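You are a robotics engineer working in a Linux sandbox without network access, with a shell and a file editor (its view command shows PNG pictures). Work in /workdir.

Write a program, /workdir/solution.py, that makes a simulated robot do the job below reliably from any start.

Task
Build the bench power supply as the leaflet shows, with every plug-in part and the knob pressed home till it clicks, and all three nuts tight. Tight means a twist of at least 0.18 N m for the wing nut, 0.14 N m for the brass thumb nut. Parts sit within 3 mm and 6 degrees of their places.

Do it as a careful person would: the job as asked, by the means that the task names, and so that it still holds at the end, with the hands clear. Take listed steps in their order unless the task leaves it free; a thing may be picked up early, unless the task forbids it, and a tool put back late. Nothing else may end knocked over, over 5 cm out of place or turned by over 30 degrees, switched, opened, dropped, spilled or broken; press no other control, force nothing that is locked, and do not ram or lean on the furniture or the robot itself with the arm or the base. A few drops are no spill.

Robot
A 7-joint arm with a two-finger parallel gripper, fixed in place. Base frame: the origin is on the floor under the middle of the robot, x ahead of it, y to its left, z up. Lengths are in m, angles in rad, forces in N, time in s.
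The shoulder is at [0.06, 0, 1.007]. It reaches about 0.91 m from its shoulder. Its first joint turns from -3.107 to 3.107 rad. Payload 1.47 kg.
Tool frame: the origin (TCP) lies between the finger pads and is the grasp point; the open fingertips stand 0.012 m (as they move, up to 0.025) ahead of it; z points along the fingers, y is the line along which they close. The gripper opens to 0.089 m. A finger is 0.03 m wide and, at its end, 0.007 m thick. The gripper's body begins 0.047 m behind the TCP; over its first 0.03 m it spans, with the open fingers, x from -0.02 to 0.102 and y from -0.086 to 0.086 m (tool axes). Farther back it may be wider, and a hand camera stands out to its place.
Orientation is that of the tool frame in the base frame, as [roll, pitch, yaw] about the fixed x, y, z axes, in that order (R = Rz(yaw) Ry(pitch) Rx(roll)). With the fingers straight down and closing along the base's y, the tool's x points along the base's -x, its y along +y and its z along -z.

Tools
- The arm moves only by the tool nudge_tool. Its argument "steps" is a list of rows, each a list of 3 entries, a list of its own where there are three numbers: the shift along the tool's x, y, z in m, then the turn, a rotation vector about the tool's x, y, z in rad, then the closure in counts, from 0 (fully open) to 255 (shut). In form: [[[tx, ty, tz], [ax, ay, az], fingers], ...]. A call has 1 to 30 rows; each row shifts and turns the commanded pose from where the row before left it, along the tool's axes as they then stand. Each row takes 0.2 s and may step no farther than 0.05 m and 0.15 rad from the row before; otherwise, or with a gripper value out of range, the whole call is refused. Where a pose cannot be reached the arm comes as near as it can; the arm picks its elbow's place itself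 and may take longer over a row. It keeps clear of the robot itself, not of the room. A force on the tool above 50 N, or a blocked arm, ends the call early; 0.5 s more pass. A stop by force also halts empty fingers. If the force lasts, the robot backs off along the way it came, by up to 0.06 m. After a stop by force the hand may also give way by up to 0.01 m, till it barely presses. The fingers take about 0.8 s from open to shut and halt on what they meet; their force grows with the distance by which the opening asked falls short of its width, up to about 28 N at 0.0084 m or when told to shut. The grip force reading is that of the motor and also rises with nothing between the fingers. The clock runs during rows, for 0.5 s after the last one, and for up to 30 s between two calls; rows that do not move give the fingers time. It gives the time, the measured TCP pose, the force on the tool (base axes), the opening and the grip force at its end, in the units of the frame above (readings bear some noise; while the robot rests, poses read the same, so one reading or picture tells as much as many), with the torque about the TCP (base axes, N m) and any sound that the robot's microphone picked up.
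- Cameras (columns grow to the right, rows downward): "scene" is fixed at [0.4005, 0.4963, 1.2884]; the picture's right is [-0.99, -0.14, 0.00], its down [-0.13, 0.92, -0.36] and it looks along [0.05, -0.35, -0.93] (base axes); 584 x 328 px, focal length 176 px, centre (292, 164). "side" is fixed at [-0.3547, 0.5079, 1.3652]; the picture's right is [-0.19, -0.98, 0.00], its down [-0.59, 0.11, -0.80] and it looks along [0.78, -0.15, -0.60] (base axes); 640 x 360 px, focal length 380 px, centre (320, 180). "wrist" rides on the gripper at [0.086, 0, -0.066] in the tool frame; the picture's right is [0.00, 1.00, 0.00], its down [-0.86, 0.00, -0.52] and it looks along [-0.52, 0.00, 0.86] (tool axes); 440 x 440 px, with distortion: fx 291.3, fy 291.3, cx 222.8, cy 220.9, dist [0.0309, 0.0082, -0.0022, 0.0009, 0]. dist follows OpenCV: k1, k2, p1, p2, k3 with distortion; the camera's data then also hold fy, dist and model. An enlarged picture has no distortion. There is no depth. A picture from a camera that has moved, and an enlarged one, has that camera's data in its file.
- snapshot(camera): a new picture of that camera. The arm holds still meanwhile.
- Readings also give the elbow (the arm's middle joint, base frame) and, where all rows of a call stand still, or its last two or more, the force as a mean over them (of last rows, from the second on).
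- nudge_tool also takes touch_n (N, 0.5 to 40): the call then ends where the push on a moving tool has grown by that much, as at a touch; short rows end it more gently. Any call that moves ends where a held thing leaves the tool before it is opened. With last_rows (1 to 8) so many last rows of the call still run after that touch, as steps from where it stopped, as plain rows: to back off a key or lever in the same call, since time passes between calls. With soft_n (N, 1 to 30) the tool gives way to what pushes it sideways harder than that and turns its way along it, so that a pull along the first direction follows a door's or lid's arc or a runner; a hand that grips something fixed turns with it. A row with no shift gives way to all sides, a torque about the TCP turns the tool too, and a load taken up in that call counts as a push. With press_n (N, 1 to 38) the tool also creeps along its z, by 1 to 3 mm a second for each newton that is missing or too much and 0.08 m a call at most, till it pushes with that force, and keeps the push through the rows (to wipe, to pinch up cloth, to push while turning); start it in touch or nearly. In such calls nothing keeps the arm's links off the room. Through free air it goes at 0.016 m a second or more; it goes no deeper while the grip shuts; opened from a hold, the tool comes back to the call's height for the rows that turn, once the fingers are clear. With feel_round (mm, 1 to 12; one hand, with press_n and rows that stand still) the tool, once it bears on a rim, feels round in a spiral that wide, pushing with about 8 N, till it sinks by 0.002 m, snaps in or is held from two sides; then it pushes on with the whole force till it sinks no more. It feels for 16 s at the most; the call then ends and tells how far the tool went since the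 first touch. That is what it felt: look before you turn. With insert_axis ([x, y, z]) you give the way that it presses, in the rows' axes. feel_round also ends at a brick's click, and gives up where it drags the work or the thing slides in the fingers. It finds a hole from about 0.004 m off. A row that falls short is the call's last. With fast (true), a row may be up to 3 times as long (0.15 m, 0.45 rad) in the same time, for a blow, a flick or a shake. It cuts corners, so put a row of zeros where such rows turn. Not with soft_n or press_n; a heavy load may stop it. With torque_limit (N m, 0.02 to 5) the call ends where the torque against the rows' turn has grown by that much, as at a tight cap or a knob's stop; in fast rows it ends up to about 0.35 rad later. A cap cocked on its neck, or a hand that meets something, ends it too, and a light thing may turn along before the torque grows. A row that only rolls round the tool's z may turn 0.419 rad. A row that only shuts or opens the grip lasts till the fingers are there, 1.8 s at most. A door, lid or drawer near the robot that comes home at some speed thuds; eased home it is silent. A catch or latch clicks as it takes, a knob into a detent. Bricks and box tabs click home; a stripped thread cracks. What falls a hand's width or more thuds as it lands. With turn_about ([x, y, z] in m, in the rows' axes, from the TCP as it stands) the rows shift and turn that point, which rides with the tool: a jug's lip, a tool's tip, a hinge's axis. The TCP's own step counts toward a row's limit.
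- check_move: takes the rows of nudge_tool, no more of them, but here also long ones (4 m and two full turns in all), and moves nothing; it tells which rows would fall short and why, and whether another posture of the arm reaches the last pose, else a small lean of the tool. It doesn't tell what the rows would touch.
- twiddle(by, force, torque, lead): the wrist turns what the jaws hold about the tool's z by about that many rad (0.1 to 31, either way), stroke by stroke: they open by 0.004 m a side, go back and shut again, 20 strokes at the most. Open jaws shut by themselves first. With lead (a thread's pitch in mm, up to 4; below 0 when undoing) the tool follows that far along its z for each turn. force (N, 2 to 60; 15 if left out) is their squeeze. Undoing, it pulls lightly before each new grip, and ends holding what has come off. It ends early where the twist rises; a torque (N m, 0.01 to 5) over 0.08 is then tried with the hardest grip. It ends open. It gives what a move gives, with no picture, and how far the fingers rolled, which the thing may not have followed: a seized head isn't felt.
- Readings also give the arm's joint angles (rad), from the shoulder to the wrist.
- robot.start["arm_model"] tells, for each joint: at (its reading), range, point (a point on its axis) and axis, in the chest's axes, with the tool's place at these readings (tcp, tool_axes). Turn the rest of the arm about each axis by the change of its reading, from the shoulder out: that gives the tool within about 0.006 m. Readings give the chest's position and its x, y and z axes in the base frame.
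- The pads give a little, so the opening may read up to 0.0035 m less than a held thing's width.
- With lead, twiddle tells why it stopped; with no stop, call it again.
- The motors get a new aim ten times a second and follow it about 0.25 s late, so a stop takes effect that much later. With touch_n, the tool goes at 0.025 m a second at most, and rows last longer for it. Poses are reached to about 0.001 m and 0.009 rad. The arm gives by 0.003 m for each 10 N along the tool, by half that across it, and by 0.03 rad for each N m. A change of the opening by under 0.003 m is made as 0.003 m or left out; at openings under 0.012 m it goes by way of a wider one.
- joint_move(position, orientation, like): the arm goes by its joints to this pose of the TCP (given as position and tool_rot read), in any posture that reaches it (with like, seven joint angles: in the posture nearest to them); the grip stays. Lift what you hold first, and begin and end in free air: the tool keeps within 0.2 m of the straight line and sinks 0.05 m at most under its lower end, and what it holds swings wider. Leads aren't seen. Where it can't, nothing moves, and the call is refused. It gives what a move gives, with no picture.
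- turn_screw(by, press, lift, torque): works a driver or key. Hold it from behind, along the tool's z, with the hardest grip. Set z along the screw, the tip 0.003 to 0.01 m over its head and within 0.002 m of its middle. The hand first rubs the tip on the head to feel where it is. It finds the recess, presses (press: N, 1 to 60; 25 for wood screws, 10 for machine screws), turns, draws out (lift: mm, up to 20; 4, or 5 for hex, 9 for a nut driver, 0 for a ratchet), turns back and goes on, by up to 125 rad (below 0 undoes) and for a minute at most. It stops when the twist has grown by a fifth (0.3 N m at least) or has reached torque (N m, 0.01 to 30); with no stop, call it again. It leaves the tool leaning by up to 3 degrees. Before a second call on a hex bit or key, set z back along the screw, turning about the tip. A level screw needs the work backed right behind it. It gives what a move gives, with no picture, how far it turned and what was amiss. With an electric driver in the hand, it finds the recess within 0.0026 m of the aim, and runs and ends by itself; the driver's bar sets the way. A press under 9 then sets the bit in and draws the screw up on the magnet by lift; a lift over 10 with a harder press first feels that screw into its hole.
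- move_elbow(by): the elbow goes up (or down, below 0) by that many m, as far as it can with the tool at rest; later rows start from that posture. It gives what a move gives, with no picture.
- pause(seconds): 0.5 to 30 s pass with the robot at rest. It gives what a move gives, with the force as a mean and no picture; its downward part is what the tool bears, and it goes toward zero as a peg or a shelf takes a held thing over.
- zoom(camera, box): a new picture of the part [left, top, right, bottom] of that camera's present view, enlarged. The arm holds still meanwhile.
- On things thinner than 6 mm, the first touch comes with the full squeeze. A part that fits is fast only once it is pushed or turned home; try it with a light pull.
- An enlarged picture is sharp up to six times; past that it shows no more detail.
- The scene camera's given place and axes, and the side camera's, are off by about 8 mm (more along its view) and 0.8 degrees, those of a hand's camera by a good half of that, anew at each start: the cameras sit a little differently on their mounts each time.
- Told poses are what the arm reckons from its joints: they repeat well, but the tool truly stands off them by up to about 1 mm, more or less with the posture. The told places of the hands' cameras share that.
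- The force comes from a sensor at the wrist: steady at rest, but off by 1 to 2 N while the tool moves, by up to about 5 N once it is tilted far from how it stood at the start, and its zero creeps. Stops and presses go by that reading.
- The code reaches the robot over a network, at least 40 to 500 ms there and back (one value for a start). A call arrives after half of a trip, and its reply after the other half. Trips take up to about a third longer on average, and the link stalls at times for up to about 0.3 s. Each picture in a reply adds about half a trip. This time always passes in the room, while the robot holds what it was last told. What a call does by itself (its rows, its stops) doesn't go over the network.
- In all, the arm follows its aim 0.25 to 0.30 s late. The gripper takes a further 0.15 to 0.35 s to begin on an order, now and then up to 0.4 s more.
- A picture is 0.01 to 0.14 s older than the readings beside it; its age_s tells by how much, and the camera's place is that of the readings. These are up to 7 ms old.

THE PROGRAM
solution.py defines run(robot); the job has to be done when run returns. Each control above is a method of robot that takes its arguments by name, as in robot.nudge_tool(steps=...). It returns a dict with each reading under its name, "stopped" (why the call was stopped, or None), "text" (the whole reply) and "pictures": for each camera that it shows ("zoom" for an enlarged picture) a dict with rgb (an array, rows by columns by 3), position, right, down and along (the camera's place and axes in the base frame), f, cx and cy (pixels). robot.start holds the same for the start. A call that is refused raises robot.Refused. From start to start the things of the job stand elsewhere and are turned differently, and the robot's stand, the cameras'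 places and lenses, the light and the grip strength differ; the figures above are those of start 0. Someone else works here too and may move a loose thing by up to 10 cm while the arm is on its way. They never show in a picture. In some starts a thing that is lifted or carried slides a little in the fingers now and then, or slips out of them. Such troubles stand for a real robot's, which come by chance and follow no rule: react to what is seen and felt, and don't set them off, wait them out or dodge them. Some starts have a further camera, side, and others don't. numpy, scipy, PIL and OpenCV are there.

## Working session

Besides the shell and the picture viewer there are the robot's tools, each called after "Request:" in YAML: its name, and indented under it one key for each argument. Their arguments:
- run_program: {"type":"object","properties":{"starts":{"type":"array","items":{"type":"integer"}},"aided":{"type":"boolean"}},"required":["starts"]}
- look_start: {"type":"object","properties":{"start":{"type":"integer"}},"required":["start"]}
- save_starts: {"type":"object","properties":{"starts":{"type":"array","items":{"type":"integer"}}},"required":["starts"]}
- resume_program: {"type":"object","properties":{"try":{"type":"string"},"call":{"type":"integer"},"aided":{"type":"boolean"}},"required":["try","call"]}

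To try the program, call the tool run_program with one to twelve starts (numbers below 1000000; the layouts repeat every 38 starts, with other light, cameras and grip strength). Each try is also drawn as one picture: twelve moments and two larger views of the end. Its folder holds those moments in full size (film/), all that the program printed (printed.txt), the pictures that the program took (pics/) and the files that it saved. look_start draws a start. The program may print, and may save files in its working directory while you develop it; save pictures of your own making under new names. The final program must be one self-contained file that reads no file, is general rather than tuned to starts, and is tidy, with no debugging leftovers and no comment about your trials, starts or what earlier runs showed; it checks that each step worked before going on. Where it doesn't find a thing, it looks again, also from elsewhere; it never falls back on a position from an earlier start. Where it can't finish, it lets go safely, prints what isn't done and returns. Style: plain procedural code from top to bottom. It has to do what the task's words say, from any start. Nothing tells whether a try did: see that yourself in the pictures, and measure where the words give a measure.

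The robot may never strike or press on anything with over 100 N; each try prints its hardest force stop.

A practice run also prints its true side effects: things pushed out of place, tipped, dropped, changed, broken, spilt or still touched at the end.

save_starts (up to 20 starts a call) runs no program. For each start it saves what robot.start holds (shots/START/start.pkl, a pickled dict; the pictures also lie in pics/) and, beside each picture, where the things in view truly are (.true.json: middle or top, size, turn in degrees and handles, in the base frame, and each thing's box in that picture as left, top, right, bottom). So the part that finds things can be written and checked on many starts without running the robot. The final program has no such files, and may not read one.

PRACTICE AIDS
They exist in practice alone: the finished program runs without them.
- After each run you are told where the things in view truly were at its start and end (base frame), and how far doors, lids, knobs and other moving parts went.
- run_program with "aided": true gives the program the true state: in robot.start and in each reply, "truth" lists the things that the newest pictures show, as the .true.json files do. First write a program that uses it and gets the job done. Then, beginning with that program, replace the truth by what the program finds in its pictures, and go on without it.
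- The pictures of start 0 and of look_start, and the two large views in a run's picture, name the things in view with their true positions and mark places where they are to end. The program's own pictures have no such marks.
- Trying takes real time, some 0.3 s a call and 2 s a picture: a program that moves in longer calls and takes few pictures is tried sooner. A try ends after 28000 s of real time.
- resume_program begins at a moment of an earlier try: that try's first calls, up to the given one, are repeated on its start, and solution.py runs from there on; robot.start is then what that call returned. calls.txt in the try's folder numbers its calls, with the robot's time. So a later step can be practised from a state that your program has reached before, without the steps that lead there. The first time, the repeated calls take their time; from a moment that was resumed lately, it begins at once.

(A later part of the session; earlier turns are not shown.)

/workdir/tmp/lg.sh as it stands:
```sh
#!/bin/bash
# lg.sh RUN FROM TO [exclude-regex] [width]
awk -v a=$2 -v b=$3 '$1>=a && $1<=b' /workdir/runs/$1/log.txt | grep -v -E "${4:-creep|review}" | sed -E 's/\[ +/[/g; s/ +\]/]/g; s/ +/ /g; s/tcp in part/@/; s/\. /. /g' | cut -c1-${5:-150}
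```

```bash
cd /workdir && tmp/lg.sh 025_start7 715 772 'review|CHECK' 200 | grep -v "creep.*None" | cut -c1-175; grep "^74[34] " -A1 runs/025_start7/calls_full.txt | sed -E 's/joint angles.*chest axes: \[\[[^a-z]*//' | cut -c1-600
```

```text
 716 creep -6 [-0.04 0.65 4.12] [-0.05 -0.03 -0.12] [-0.9, -1.1, 0.7] stopped in row 6: the for
 716 down -1.88 True
 718 move white relay mount 0.01 0 0 w 28 drop 0.0 [35. 35.] @ [0. 0. 38.46] to [26.78 158.38 18.73]
 724 close white relay c0.85 e0.88 [273.89 20.42 20.31] up [0. 0. 1.] [-2.08 -0.26 -0.1] [0.05 0.02 0.07]
 724 move white relay mount 0.01 0 0 w 28 drop 0.0 [35. 35.] @ [0. 0. 38.46] to [26.78 158.38 18.73]
 729 grip 28 28.1 27.9 [-0.7, -1.0, 0.6] short -0.37 False
 730 ref white relay c0.00 e0.78 [273.45 21.04 20.38] up [0. -0. 1.] [0.23 -0.18 0.22] [0.01 0. -0.01]
 736 held white relay c0.00 e0.88 [26.21 158.15 58.99] up [-0. 0. 1.] [-0.02 0.02 -0.02] [0.01 0. -0.]
 737 local [0.12 0.02 -0.06] [-0. 0. 0.03] 643 767
 741 creep -2.5 [-0.43 0.05 10.79] [0.11 0.08 0.03] [-0.9, -0.9, 0.6] stopped in row 3: the for
 742 creep -2.5 [-0.33 0.05 9.79] [-0.13 0.13 0.03] [-1.4, -0.9, 1.9] stopped in row 4: the for
 743 press 9 {'feel_round': 2.0} [26.22 158.53 22.86] aim [0.53 -0.15 0.] [-4.5, 0.2, 9.5] [0.19, 0.07, -0.11] 0.0281 ['the tool went since the first touch: [0.0, 0.0001, -0.0
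 744 ease [26.18 158.53 23.06] aim [0.53 -0.15 -0.] [-0.8, -1.3, 0.9] [0.17, -0.11, 0.04] 0.0281 []
 744 in 0 4.39 drop 0.0 [-0.53 0.15]
 749 held white relay c0.00 e0.86 [26.59 158.9 58.14] up [-0. -0. 1.] [-0.13 -0.06 -0.12] [0.04 0. -0.02]
 750 local [0.06 0.14 -0.15] [-0. 0. -0.02] 651 757
 754 creep -2.5 [-0.2 -0.22 10.7] [-0.11 0.19 -0.31] [-1.3, -0.7, 1.4] stopped in row 3: the for
 755 creep -2.5 [-0.2 -0.12 9.8] [-0.11 0.19 -0.31] [-1.6, -0.8, 2.7] stopped in row 4: the for
 756 press 9 {'feel_round': 3.0} [26.33 158.09 25.39] aim [0. 0. 0.] [-0.1, -1.0, 1.2] [0.11, -0.13, -0.03] 0.0281 ['the tool went since the first touch: [-0.0015, 0.0, 0.0001
 757 ease [26.33 158.09 25.39] aim [0. 0. 0.] [-1.0, -0.5, 2.9] [0.14, -0.09, -0.03] 0.0281 []
 757 in 1 6.8 drop 0.0 [-0.3 -1.52]
 762 held white relay c0.00 e0.90 [26.53 158.41 59.09] up [-0. 0. 1.] [0.02 -0.02 0.02] [0.01 0. 0.02]
 763 local [0.41 0.06 -0.] [-0. 0. -0.] 632 760
 767 creep -2.5 [0.41 1.06 10.93] [0.12 0.08 -0.12] [-1.1, -0.6, 0.5] stopped in row 3: the for
 768 creep -2.5 [0.41 0.36 11.13] [-0.06 0.08 -0.11] [-5.9, -0.7, 2.7] stopped in row 3: the for
 769 press 9 {'feel_round': 4.0} [26.41 158.12 23.1] aim [0. 0. 0.] [-0.4, -1.0, 0.9] [0.12, -0.1, 0.01] 0.0281 ['the tool went since the first touch: [-0.0025, 0.0, -0.0033]'
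 770 ease [26.41 158.12 23.2] aim [0. -0. -0.] [-0.4, -0.9, 0.4] [0.12, -0.09, 0.01] 0.0281 []
 770 in 2 4.44 drop 0.0 [-0.4 -2.33]
 771 SETBACK white relay the white relay does not go into its place
743 nudge_tool {'steps': 6, 'press_n': 9, 'insert_axis': [-0.0012675639824648354, 0.0012673113998638839, 0.999998393600392], 'feel_round': 2.0} 
    clock: 1511.5 | position: [0.4981, -0.0951, 0.8143] | tool_rot: [-3.14, -0.003, 1.581] | ft_force: [-4.5, 0.2, 9.5] | mean force: [-3.09, -0.28, 7.84] | wrist_torque: [0.19, 0.07, -0.11] | finger_gap: 0.0281 | grip_force: 27.7 | 
744 nudge_tool {'steps': 5, 'press_n': 2, 'insert_axis': [-0.0012675639824648354, 0.0012673113998638839, 0.999998393600392]} 
    clock: 1513.6 | position: [0.4981, -0.0951, 0.8145] | tool_rot: [-3.14, -0.004, 1.569] | ft_force: [-0.8, -1.3, 0.9] | mean force: [-1.15, -1.08, 1.97] | wrist_torque: [0.17, -0.11, 0.04] | finger_gap: 0.0281 | grip_force: 28.2 | 
```

```bash
cd /workdir; ls; wc -l src/*.py; free -m
```

```text
build.sh
pics
runs
shots
solution.py
src
start0
tmp
   155 src/a_geom.py
   302 src/b_models.py
   149 src/c_edges.py
   307 src/d_find.py
   207 src/e_arm.py
   252 src/f_look.py
   211 src/g_plan.py
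   223 src/h_hand.py
   227 src/i_mount.py
   119 src/j_job.py
    75 src/y_debug.py
    21 src/z_arm.py
    28 src/z_dev.py
    24 src/z_exp.py
    18 src/z_main.py
    10 src/z_survey.py
  2328 total
               total        used        free      shared  buff/cache   available
Mem:            3984         328        3703          13         154        3656
Swap:              0           0           0
```

```bash
cd /workdir; cat src/a_geom.py src/b_models.py
```

```text
import cv2
import numpy as np
from scipy.spatial.transform import Rotation

UP = np.array([0.0, 0.0, 1.0])
OPEN = 89.0


# ---------------------------------------------------------------- poses

def unit(v):
    v = np.asarray(v, float)
    return v / np.maximum(np.linalg.norm(v, axis=-1, keepdims=True), 1e-12)


def turn(axis, degrees):
    return Rotation.from_rotvec(unit(axis) * np.radians(degrees)).as_matrix()


def frame(position=(0, 0, 0), axes=np.eye(3)):
    pose = np.eye(4)
    pose[:3, :3], pose[:3, 3] = axes, position
    return pose


def inverse(pose):
    return frame(-pose[:3, :3].T @ pose[:3, 3], pose[:3, :3].T)


def apply(pose, points):
    return np.asarray(points, float) @ pose[:3, :3].T + pose[:3, 3]


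def shifted(pose, offset):
    return frame(offset) @ pose


def raised(pose, height):
    return shifted(pose, UP * height)


def twist(step):
    """The pose made by a shift (mm) and a rotation vector (rad)."""
    return frame(step[:3], Rotation.from_rotvec(step[3:]).as_matrix())


def rotation_vector(axes):
    return Rotation.from_matrix(axes[:3, :3]).as_rotvec()


def degrees_between(a, b):
    return np.degrees(np.arccos(np.clip(unit(a) @ unit(b), -1, 1)))


def swing(a, b):
    """The shortest rotation that takes direction a to direction b."""
    return turn(np.cross(a, b), degrees_between(a, b))


# ---------------------------------------------------------------- shapes

def prism(low, high, colour, fillet=0.0):
    """A convex solid between two rings of corners."""
    low, high = np.array(low, float), np.array(high, float)
    middle = (low.mean(0) + high.mean(0)) / 2
    sides = np.cross(np.roll(low, -1, 0) - low, high - low)
    cap = np.cross(low[1] - low[0], low[2] - low[1])
    normals = unit(np.vstack([sides, cap, cap]))
    anchors = np.vstack([low, low[0], high[0]])
    normals *= np.sign(np.sum(normals * (anchors - middle), 1))[:, None]
    return dict(low=low, high=high, normals=normals, offsets=np.sum(normals * anchors, 1),
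                colour=colour, fillet=fillet)


def box(x, y, z, colour, fillet=0.0, at=(0, 0)):
    """A box of x by y, from z[0] up to z[1]."""
    ring = np.array([[-x, -y], [x, -y], [x, y], [-x, y]]) / 2 + at
    return prism(np.c_[ring, [z[0]] * 4], np.c_[ring, [z[1]] * 4], colour, fillet)


def rod(diameter, z, colour, fillet=0.0, at=(0, 0), top=None, sides=28):
    """A cylinder, or a cone's stump if its top has another diameter."""
    angles = (np.arange(sides) + 0.5) * 2 * np.pi / sides
    ring = np.c_[np.cos(angles), np.sin(angles)] / 2
    return prism(np.c_[ring * diameter + at, [z[0]] * sides],
                 np.c_[ring * (top or diameter) + at, [z[1]] * sides], colour, fillet)


def moved(solids, pose):
    return [dict(s, low=apply(pose, s['low']), high=apply(pose, s['high']), normals=s['normals'] @ pose[:3, :3].T,
                 offsets=s['offsets'] + s['normals'] @ (pose[:3, 3] @ pose[:3, :3])) for s in solids]


def inside(solids, points, margin=0.0):
    found = np.zeros(len(points), bool)
    for s in solids:
        found |= (s['normals'] @ np.transpose(points) - s['offsets'][:, None]).max(0) < margin
    return found


def hidden(solids, points, eye):
    """Which points have one of the solids between them and the eye."""
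    rays = unit(eye - points)
    found = np.zeros(len(points), bool)
    for s in solids:
        room = s['offsets'][:, None] - 0.05 - s['normals'] @ points.T
        rate = s['normals'] @ rays.T
        reach = room / np.where(np.abs(rate) < 1e-9, 1e-9, rate)
        enter = np.where(rate < 0, reach, 0.0).max(0)
        leave = np.where(rate >= 0, reach, 1e9).min(0)
        found |= np.maximum(enter, 0.0) < leave
    return found


def edge_samples(solids, spacing):
    """Rows of point, direction, the two faces' normals, fillet, length and offset along all edges."""
    rows = []
    for s in solids:
        low, high, normals, n = s['low'], s['high'], s['normals'], len(s['low'])
        for i in range(n):
            j = (i + 1) % n
            for a, b, other in ((low[i], low[j], n), (high[i], high[j], n + 1),
                                (low[i], high[i], (i - 1) % n)):
                length = np.linalg.norm(b - a)
                count = max(1, int(length / spacing + 0.37))
                if length > 0.3:
                    rest = np.r_[(b - a) / length, normals[i], normals[other], s['fillet'],
                                 length / count, 0, 0, 0]
                    rows += [np.r_[a + (b - a) * (k + 0.5) / count, rest] for k in range(count)]
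    rows = np.array(rows)
    return rows[~inside(solids, rows[:, :3], -0.1)]


def face_samples(solids, spacing):
    """Points on the outside of the solids, with their normals times their areas and colours."""
    points, areas, colours = [], [], []
    for s in solids:
        low, high, n = s['low'], s['high'], len(s['low'])
        quads = [(low[i], low[(i + 1) % n], high[(i + 1) % n], high[i], i) for i in range(n)]
        for ring, face in ((low, n), (high, n + 1)):
            quads += [(ring[i], ring[i + 1], ring[n - 2 - i], ring[n - 1 - i], face)
                      for i in range(n // 2 - 1)]
        for a, b, c, d, face in quads:
            whole = np.linalg.norm(np.cross(c - a, d - b)) / 2
            count = max(1, round(whole / spacing ** 2))
            order = np.arange(count)[:, None]
            u, v = (order + 0.5) / count, ((order + len(points)) * 0.618034) % 1
            u, v = (u, v) if np.linalg.norm(b - a) > np.linalg.norm(d - a) else (v, u)
            area = whole / count
            points.append((a + (b - a) * u) * (1 - v) + (d + (c - d) * u) * v)
            areas += [s['normals'][face] * area] * len(u)
            colours += [s['colour']] * len(u)
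    points, areas, colours = np.vstack(points), np.array(areas), np.array(colours)
    outer = ~inside(solids, points + 0.02 * unit(areas))
    return points[outer], areas[outer], colours[outer]


# ---------------------------------------------------------------- the kit and the bench
# A part's frame has its origin in the middle of the face it sits on, and its axes as mounted.

def pins(x, y, places):
    return [box(x, y, (-6, 0), 'steel', at=place) for place in places]


def hole(diameter, z, at=(0, 0), colour='hole'):
    return rod(diameter, (z - 0.05, z + 0.05), colour, at=at, sides=16)


def relay(colour):
    return [box(21, 28, (0, 5), 'black', 0.8), box(21, 28, (5, 34), colour, 1.0),
            box(12.4, 4, (34, 34.8), 'black', at=(0, 9)),
            *pins(5, 1.6, [(-5, 7), (5, 7)]), *pins(1.6, 5.6, [(0, -7)])]


def fuse(colour):
    return [box(29, 9, (0, 19), colour, 0.7), box(29, 10.2, (19, 22), colour, 0.5),
            *pins(8, 1.6, [(-8.5, 0), (8.5, 0)])]


def wing(side):
    ring = [(5, 2.3), (8.9, 2.3), (16, 10.3), (16, 16.7), (10, 16.7), (5, 8.2)]
    return prism([(side * x, -1.5, z) for x, z in ring], [(side * x, 1.5, z) for x, z in ring],
                 'steel')


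def kind(solids, colour, symmetry, grips, **more):
    """symmetry: like turns about z (0 if round). grips: closing axis, width, z from and to,
    half breadth of the face that the pads meet, and its x and y if it is off the middle."""
    return dict(dict(solids=solids, colour=colour, symmetry=symmetry, grips=grips, holders=[],
                     spins=symmetry == 0, reversible=False, squeeze=OPEN), **more)


RELAY_GRIPS = [('y', 28, 0, 34, 10.5), ('x', 21, 0, 34, 14), ('z', 40.4, 14.2, 14.2, 2)]
FUSE_GRIPS = [('y', 10.2, 0, 22, 14.5), ('x', 29, 0, 22, 4.5), ('z', 28, 8, 8, 1)]
KINDS = {
    'rubber pad': kind([rod(54, (0, 2.6), 'rubber', 0.4, sides=32), hole(7, 2.6), hole(7, 0)],
                       'rubber', 0, [('x', 54, 0, 2.6, 0)], reversible=True, squeeze=4.0),
    'transformer': kind([rod(50.2, (0, 4), 'copper', top=58.2, sides=32),
                         rod(58.2, (4, 24), 'copper', sides=32),
                         rod(58.2, (24, 28), 'copper', top=50.2, sides=32),
                         rod(28, (-0.05, 28.05), 'core')],
                        'copper', 0, [('x', 58.2, 4, 24, 0), ('z', 28, 14, 14, 25)],
                        reversible=True),
    'clamp disc': kind([rod(48, (0, 2), 'black', sides=32), rod(47.4, (2, 6), 'steel', 0.3, sides=32),
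                        hole(7, 6), hole(7, 0)], 'steel', 0, [('x', 48, 0, 6, 0)]),
    'wing nut': kind([rod(13.6, (0, 8.5), 'steel', 0.5), hole(6.5, 0), hole(6.5, 8.5),
                      wing(-1), wing(1)],
                     'steel', 2, [('y', 3, 13, 16.7, 13), ('x', 31.6, 10.3, 16.7, 0, 0, -1.5),
                                  ('z', 16.7, 8.3, 8.3, 2)], spins=True),
    'capacitor': kind([rod(22.8, (0, 1.1), 'blue', top=25), rod(25, (1.1, 2), 'blue'),
                       rod(25.04, (2, 6.1), 'steel'), rod(25, (6.1, 30.8), 'blue'),
                       rod(25.04, (30.8, 35), 'yellow'), rod(25, (35, 41), 'blue'),
                       rod(25, (41, 42), 'blue', top=23), rod(19.7, (42, 42.3), 'steel')],
                      'blue', 0, [('x', 25, 2, 41, 0), ('z', 42.3, 21, 21, 9)]),
    'rectifier': kind([box(28, 28, (0, 11), 'black', 0.8), box(28, 28, (11, 14), 'steel'),
                       *[box(1.6, 28, (14, 30), 'steel', at=(x, 0))
                         for x in np.linspace(-13.2, 13.2, 6)],
                       *pins(6, 1.6, [(-8, -8), (8, -8), (-8, 8), (8, 8)])],
                      'steel', 2, [('x', 28, 0, 30, 14), ('y', 28, 0, 30, 14), ('z', 36, 12, 12, 7)]),
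    'terminal block': kind([box(13, 31, (0, 23), 'green', 0.7),
                            *pins(2, 2, [(0, -10), (0, 0), (0, 10)]),
                            *[rod(5.6, (23, 23.3), 'steel', at=(0, y), sides=12) for y in (-10, 0, 10)]],
                           'green', 2, [('x', 13, 0, 23, 15.5), ('y', 31, 0, 23, 6.5), ('z', 29.3, 8.6, 8.6, 1)],
                           holders=[(345, 30)]),
    'regulator card': kind([box(12, 60, (0, 10), 'black', 0.3),
                            box(1.6, 58, (10, 52.2), 'card', at=(-4, 0)),
                            box(9.2, 26, (18.3, 50.8), 'black', 0.3, at=(1.4, 13.9)),
                            *[box(7.3, 9, (39.3, 49.1), 'blue', 0.7, at=(0.45, y)) for y in (-8.1, -20.1)],
                            box(7.3, 9, (20.3, 30), 'yellow', 0.7, at=(0.45, -15)),
                            *pins(1.6, 17, [(0, 14)]), *pins(1.6, 27, [(0, -13)])],
                           'card', 1, [('x', 10.8, 22, 50.8, 8, 0.6, 7), ('y', 60, 0, 10, 5)],
                           holders=[(345, 130)]),
    'orange relay': kind(relay('orange'), 'orange', 1, RELAY_GRIPS),
    'white relay': kind(relay('white'), 'white', 1, RELAY_GRIPS),
    'purple relay': kind(relay('purple'), 'purple', 1, RELAY_GRIPS),
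    'red fuse': kind(fuse('red'), 'red', 2, FUSE_GRIPS, holders=[(-200, 90), (-200, 145)]),
    'yellow fuse': kind(fuse('yellow'), 'yellow', 2, FUSE_GRIPS, holders=[(-200, 90), (-200, 145)]),
    'spacer': kind([rod(14, (0, 35), 'white', 0.7), hole(5.8, 0), hole(5.8, 35)], 'white', 0,
                   [('x', 14, 0, 35, 0), ('z', 35, 17.5, 17.5, 5)], reversible=True),
    'meter panel': kind([box(180, 40, (0, 6), 'black'), box(52, 28, (6, 13), 'white', 0.5, at=(-22, 0)),
                         box(44, 20, (13, 13.05), 'red', at=(-22, 0)),
                         rod(11.6, (6, 8), 'steel', at=(34, 0), sides=12),
                         rod(6, (8, 17.3), 'steel', 0.7, at=(34, 0), sides=16),
                         hole(6.3, 6, (-75, 0)), hole(6.3, 6, (75, 0))],
                        'red', 1, [('y', 40, 0, 6, 20)], mark=(-22, 0, 13)),
    'knob': kind([rod(22.1, (0, 10.5), 'red'), rod(22.1, (10.5, 14.5), 'red'),
                  rod(22.1, (14.5, 17), 'red', top=19), hole(6.5, 0)],
                 'red', 0, [('x', 22.1, 0, 15, 0), ('z', 17, 8.5, 8.5, 8)]),
    'thumb nut': kind([rod(12.7, (0, 3), 'brass'), rod(19.5, (3, 11.6), 'brass'),
                       rod(19.5, (11.6, 13), 'brass', top=18.2), hole(5.6, 0), hole(5.6, 13)],
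                      'brass', 0, [('x', 19.8, 3, 12, 0), ('z', 13, 6.5, 6.5, 5)]),
}

# The leaflet's steps in their order: the part, its seat, how it is fixed, and how far above its
# seat it meets its stud or socket.
LEAFLET = [
    ('rubber pad', (-97, 209, 12), 'slide', 45), ('transformer', (-97, 209, 14.6), 'slide', 42.4),
    ('clamp disc', (-97, 209, 42.6), 'slide', 14.4), ('wing nut', (-97, 209, 48.6), 'screw', 8.4),
    ('capacitor', (20, 216, 12), 'plug', 12.2), ('capacitor', (64, 216, 12), 'plug', 12.2),
    ('rectifier', (-30, 216, 20), 'plug', 8),
    ('terminal block', (116, 132, 20), 'plug', 8), ('regulator card', (114, 206, 20), 'plug', 8),
    ('orange relay', (-12, 158, 20), 'plug', 8), ('white relay', (26, 158, 20), 'plug', 8),
    ('purple relay', (64, 158, 20), 'plug', 8),
    ('yellow fuse', (-62, 144, 20), 'plug', 8), ('red fuse', (-108, 144, 20), 'plug', 8),
    ('spacer', (-75, 100, 12), 'slide', 47), ('spacer', (75, 100, 12), 'slide', 47),
    ('meter panel', (0, 100, 47), 'slide', 12),
    ('thumb nut', (-75, 100, 53), 'screw', 6), ('thumb nut', (75, 100, 53), 'screw', 6),
    ('knob', (34, 100, 55), 'plug', 9.3),
]

BOARD_MIDDLE = np.array([0.0, 162.3, 12.0])
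SOCKETS = [
    *[box(26.8, 33.8, (12, 28), 'black', at=(x, 158)) for x in (-12, 26, 64)],
    *[box(34.8, 14.8, (12, 28), 'black', at=(x, 144)) for x in (-108, -62)],
    box(33.8, 33.8, (12, 28), 'ivory', at=(-30, 216)),
    box(17.9, 65.9, (12, 28), 'ivory', at=(114, 206)),
    box(18.8, 36.8, (12, 28), 'card', at=(116, 132)),
    *[rod(31.2, (12, 24.2), 'mirror', at=(x, 216)) for x in (20, 64)],
    *[hole(28.7, 24.2, (x, 216), 'mirror') for x in (20, 64)],
    *[rod(4.9, (12, 59), 'mirror', 1.0, at=(x, 100), sides=12) for x in (-75, 75)],
    rod(5.9, (12, 57), 'mirror', 1.0, at=(-97, 209), sides=12),
]
BOARD = [box(268, 170, (0, 10), 'steel', at=BOARD_MIDDLE[:2]),
         box(262, 164, (10, 12), 'board', at=BOARD_MIDDLE[:2])]
HOLDERS = [
    *[box(27, 34, (0, 8), 'black', at=(x, 215)) for x in (200, 260, 320)],
    *[box(35, 15, (0, 8), 'black', at=(-200, y)) for y in (90, 145)],
    box(19, 37, (0, 8), 'black', at=(345, 30)), box(34, 34, (0, 8), 'black', at=(-265, 210)),
    box(18, 66, (0, 8), 'black', at=(345, 130)),
]
RESTS = [
    *[box(20, 8, (0, 6), 'wood', at=(x, y)) for x in (-124, 124) for y in (73, 251.5)],
    *[box(8, 20, (0, 6), 'wood', at=(x, y)) for x in (-139, 139) for y in (86, 238.5)],
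    *[rod(5.5, (0, 10), 'wood', at=(x, 69), sides=8) for x in (187, 241)],
    *[rod(30, (0, 10), 'wood', at=(-340, y)) for y in (30, 210)],
    *[rod(5.5, (10, 18), 'wood', at=(-340, y), sides=8) for y in (30, 210)],
    *[box(24, 46, (0, 10), 'wood', at=(x, 0)) for x in (-50, 50)],
]
DESK_TOP = -11.0
GROUND = [box(1310, 600, (-30, DESK_TOP - 0.1), 'wood', at=(211, 218)),
          box(872, 590, (-20, DESK_TOP), 'mat', at=(-2, 217)),
          box(792, 305, (DESK_TOP, -0.1), 'wood', at=(0, 108.5)),
          box(786, 299, (-1, 0), 'plate', at=(0, 108.5))]
FURNITURE = [
    prism([(-214, 277, -11), (214, 277, -11), (214, 430, -11), (-214, 430, -11)],
          [(-214, 423, 255), (214, 423, 255), (214, 430, 255), (-214, 430, 255)], 'any'),
    box(296, 230, (-11, 80), 'any', at=(378, 392)), box(210, 220, (-11, 82), 'any', at=(-333, 400)),
    box(190, 215, (-11, 28), 'any', at=(600, 100)), box(300, 300, (-11, 36), 'any', at=(572, -237)),
    box(240, 260, (-11, 150), 'any', at=(600, -240)), box(1400, 40, (-11, 900), 'any', at=(100, 530)),
]


def make_shape(solids, spacing, samples=450):
    """Solids with samples of their edges and of their coloured faces."""
    corners = np.vstack([np.vstack([s['low'], s['high']]) for s in solids])
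    middle = (corners.min(0) + corners.max(0)) / 2
    area = np.linalg.norm(face_samples(solids, 5)[1], axis=1).sum()
    points, areas, colours = face_samples(solids, np.sqrt(area / samples))
    shown = np.isin(colours, MATERIALS) & ~inside(solids, points + 4.2 * unit(areas))
    edges = edge_samples(solids, spacing)
    hull = np.vstack([edges[::len(edges) // 90 + 1, :3], corners[::len(corners) // 70 + 1]])
    return dict(solids=solids, edges=edges, corners=corners, middle=middle,
                radius=np.linalg.norm(corners - middle, axis=1).max(),
                hull=hull, body=hull[hull[:, 2] > -0.1],
                faces=(points[shown].astype('f4'), areas[shown].astype('f4'),
                       np.array([MATERIALS.index(c) for c in colours[shown]])))


def make_parts():
    """One record for each part of the leaflet; its pose is None until it has been found."""
    shapes = {name: {**info, **make_shape(info['solids'], 2.5 if name == 'meter panel' else 1.2)}
              for name, info in KINDS.items()}
    return [dict(name=name, shape=shapes[name], seat=frame(seat), fixing=fixing, entry=entry,
                 pose=None, last=np.zeros(3), failed=[], misses=0, searches=0, placed=False, done=False)
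            for name, seat, fixing, entry in LEAFLET]


def middle_of(part):
    return apply(part['pose'], part['shape']['middle'])


def lose(part, place):
    """Notes that the part is no longer known to be anywhere, and where it was last."""
    part.update(pose=None, last=place, placed=False)


def solids_of(parts):
    return [s for p in parts if p['pose'] is not None for s in moved(p['shape']['solids'], p['pose'])]


def others(job, part=None):
    return [p for p in job['parts'] if p is not part and p is not job['held']]


def fixtures(job):
    return HOLDERS + RESTS + moved(BOARD + SOCKETS, job['board'])


# ---------------------------------------------------------------- the hand

LENS = frame((86.45, 0, -66.25), np.array([[0, 1, 0], [-0.8563, 0, -0.5165], [-0.5165, 0, 0.8563]]).T)


def tip_depth(gap):
    """How far the fingertips stand ahead of the TCP."""
    return 25.0 - 0.0108 * (gap / 2 - 9.8) ** 2


def finger_solids(gap):
    tip, solids = tip_depth(gap), []
    for side in (-1, 1):
        solids += [box(32, 8, (tip - 40, tip + 0.5), 'any', at=(0, side * (gap / 2 + 3.5))),
                   box(19, 8, (tip - 45, tip - 7), 'any', at=(0, side * (gap / 2 + 10.5))),
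                   box(30, 45, (-80, tip - 39), 'any', at=(0, side * (gap / 2 + 24)))]
    return solids


def lattice(xs, ys, zs):
    return np.stack(np.meshgrid(xs, ys, zs), -1).reshape(-1, 3).astype(float)


def finger_points(width, gap):
    """Points round the fingers as they close from this gap on a thing of this width."""
    tip = max(tip_depth(width), tip_depth(gap))
    pad = np.linspace(width / 2 + 0.7, gap / 2 + 7, 5)
    back = gap / 2 + np.array([10.5, 13.5])
    one = np.vstack([
        lattice(np.linspace(-13.5, 13.5, 10), pad, [tip]),
        lattice([-15.5, 15.5], pad, tip - np.array([2, 5, 8, 12, 16, 21, 27, 33, 39])),
        lattice([-7, -2, 2, 7], back, [tip - 8]),
        lattice([-8.5, 8.5], back, tip - np.array([11, 17, 24, 32])),
        *[lattice([-14, 0, 14], [gap / 2 + y], [tip - z])
          for y, z in ((10, 39), (17, 41), (23, 47), (30, 51), (37, 53), (44, 55))]])
    return np.vstack([one, one * [1, -1, 1]])


BODY_POINTS = np.vstack([
    lattice(np.linspace(-23, 23, 5), np.linspace(-48, 48, 9), [-47]),
    *[lattice([-x, x], np.linspace(-48, 48, 9), [z]) for x, z in ((27, -62), (30, -80), (36, -115))],
    lattice([-54, -42], [-18, -6, 6, 18], [-79, -100, -121]),
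    *[lattice([x], [-12, 0, 12], [z])
      for x, z in ((74, -76), (84, -67), (94, -61), (101, -72), (108, -83), (60, -92), (48, -102))],
    *[lattice([50 * np.cos(a)], [50 * np.sin(a)], [-150, -190]) for a in np.arange(12) * np.pi / 6]])
SIGHT_POINTS = LENS[:3, 3] + np.linspace(0.1, 0.85, 16)[:, None] * ((0, 0, 14) - LENS[:3, 3])


# ---------------------------------------------------------------- room to move

MAP_CORNER = np.array([-620.0, -300.0])
MAP_SIZE = (860, 1340)
MARGINS = (0.7, 1.5, 3.0, 5.0)


def draw_heights(heights, solids):
    for s in solids:
        corners = np.vstack([s['low'], s['high']])[:, :2] - MAP_CORNER
        x0, y0 = np.maximum(np.floor(corners.min(0)).astype(int), 0)
        x1, y1 = np.minimum(np.ceil(corners.max(0)).astype(int) + 1, MAP_SIZE[::-1])
        if x1 <= x0 or y1 <= y0:
            continue
        x, y = np.meshgrid(np.arange(x0, x1) + MAP_CORNER[0], np.arange(y0, y1) + MAP_CORNER[1])
        top, bottom = np.full(x.shape, 1e4), np.full(x.shape, -1e4)
        for (nx, ny, nz), offset in zip(s['normals'], s['offsets']):
            level = (offset + 0.3 * np.hypot(nx, ny) - nx * x - ny * y) / (nz if abs(nz) > 1e-6 else 1e-6)
            top, bottom = (np.minimum(top, level), bottom) if nz >= -1e-6 else (top, np.maximum(bottom, level))
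        patch = heights[y0:y1, x0:x1]
        patch[:] = np.where(top >= bottom, np.maximum(patch, top), patch)
    return heights


def widen(heights, margin):
    reach = int(np.ceil(margin))
    x, y = np.meshgrid(*[np.arange(-reach, reach + 1)] * 2)
    return cv2.dilate(heights, (np.hypot(x, y) <= margin + 0.35).astype('u1'))


def height_maps(job, part=None):
    """The height of all things but this part and the held one, widened by each of the margins."""
    heights = draw_heights(job['ground'].copy(), fixtures(job) + solids_of(others(job, part)) + job['felt'])
    return {margin: widen(heights, margin) for margin in (*MARGINS, 9.0)}


def cell(x, y):
    left, front = (MAP_CORNER - 0.5).tolist()
    return (np.clip(y - front, 0, MAP_SIZE[0] - 1).astype('i4') * MAP_SIZE[1]
            + np.clip(x - left, 0, MAP_SIZE[1] - 1).astype('i4'))


def height_at(heights, points):
    return heights.take(cell(points[..., 0], points[..., 1]))


def headroom(heights, poses, points):
    """How far the points could sink, at each of the poses, before they touch."""
    x, y, z = (np.asarray(poses, 'f4')[..., i, :] @ np.vstack([points.T, np.ones(len(points))]).astype('f4')
               for i in range(3))
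    return (z - heights.take(cell(x, y))).min(-1)
```

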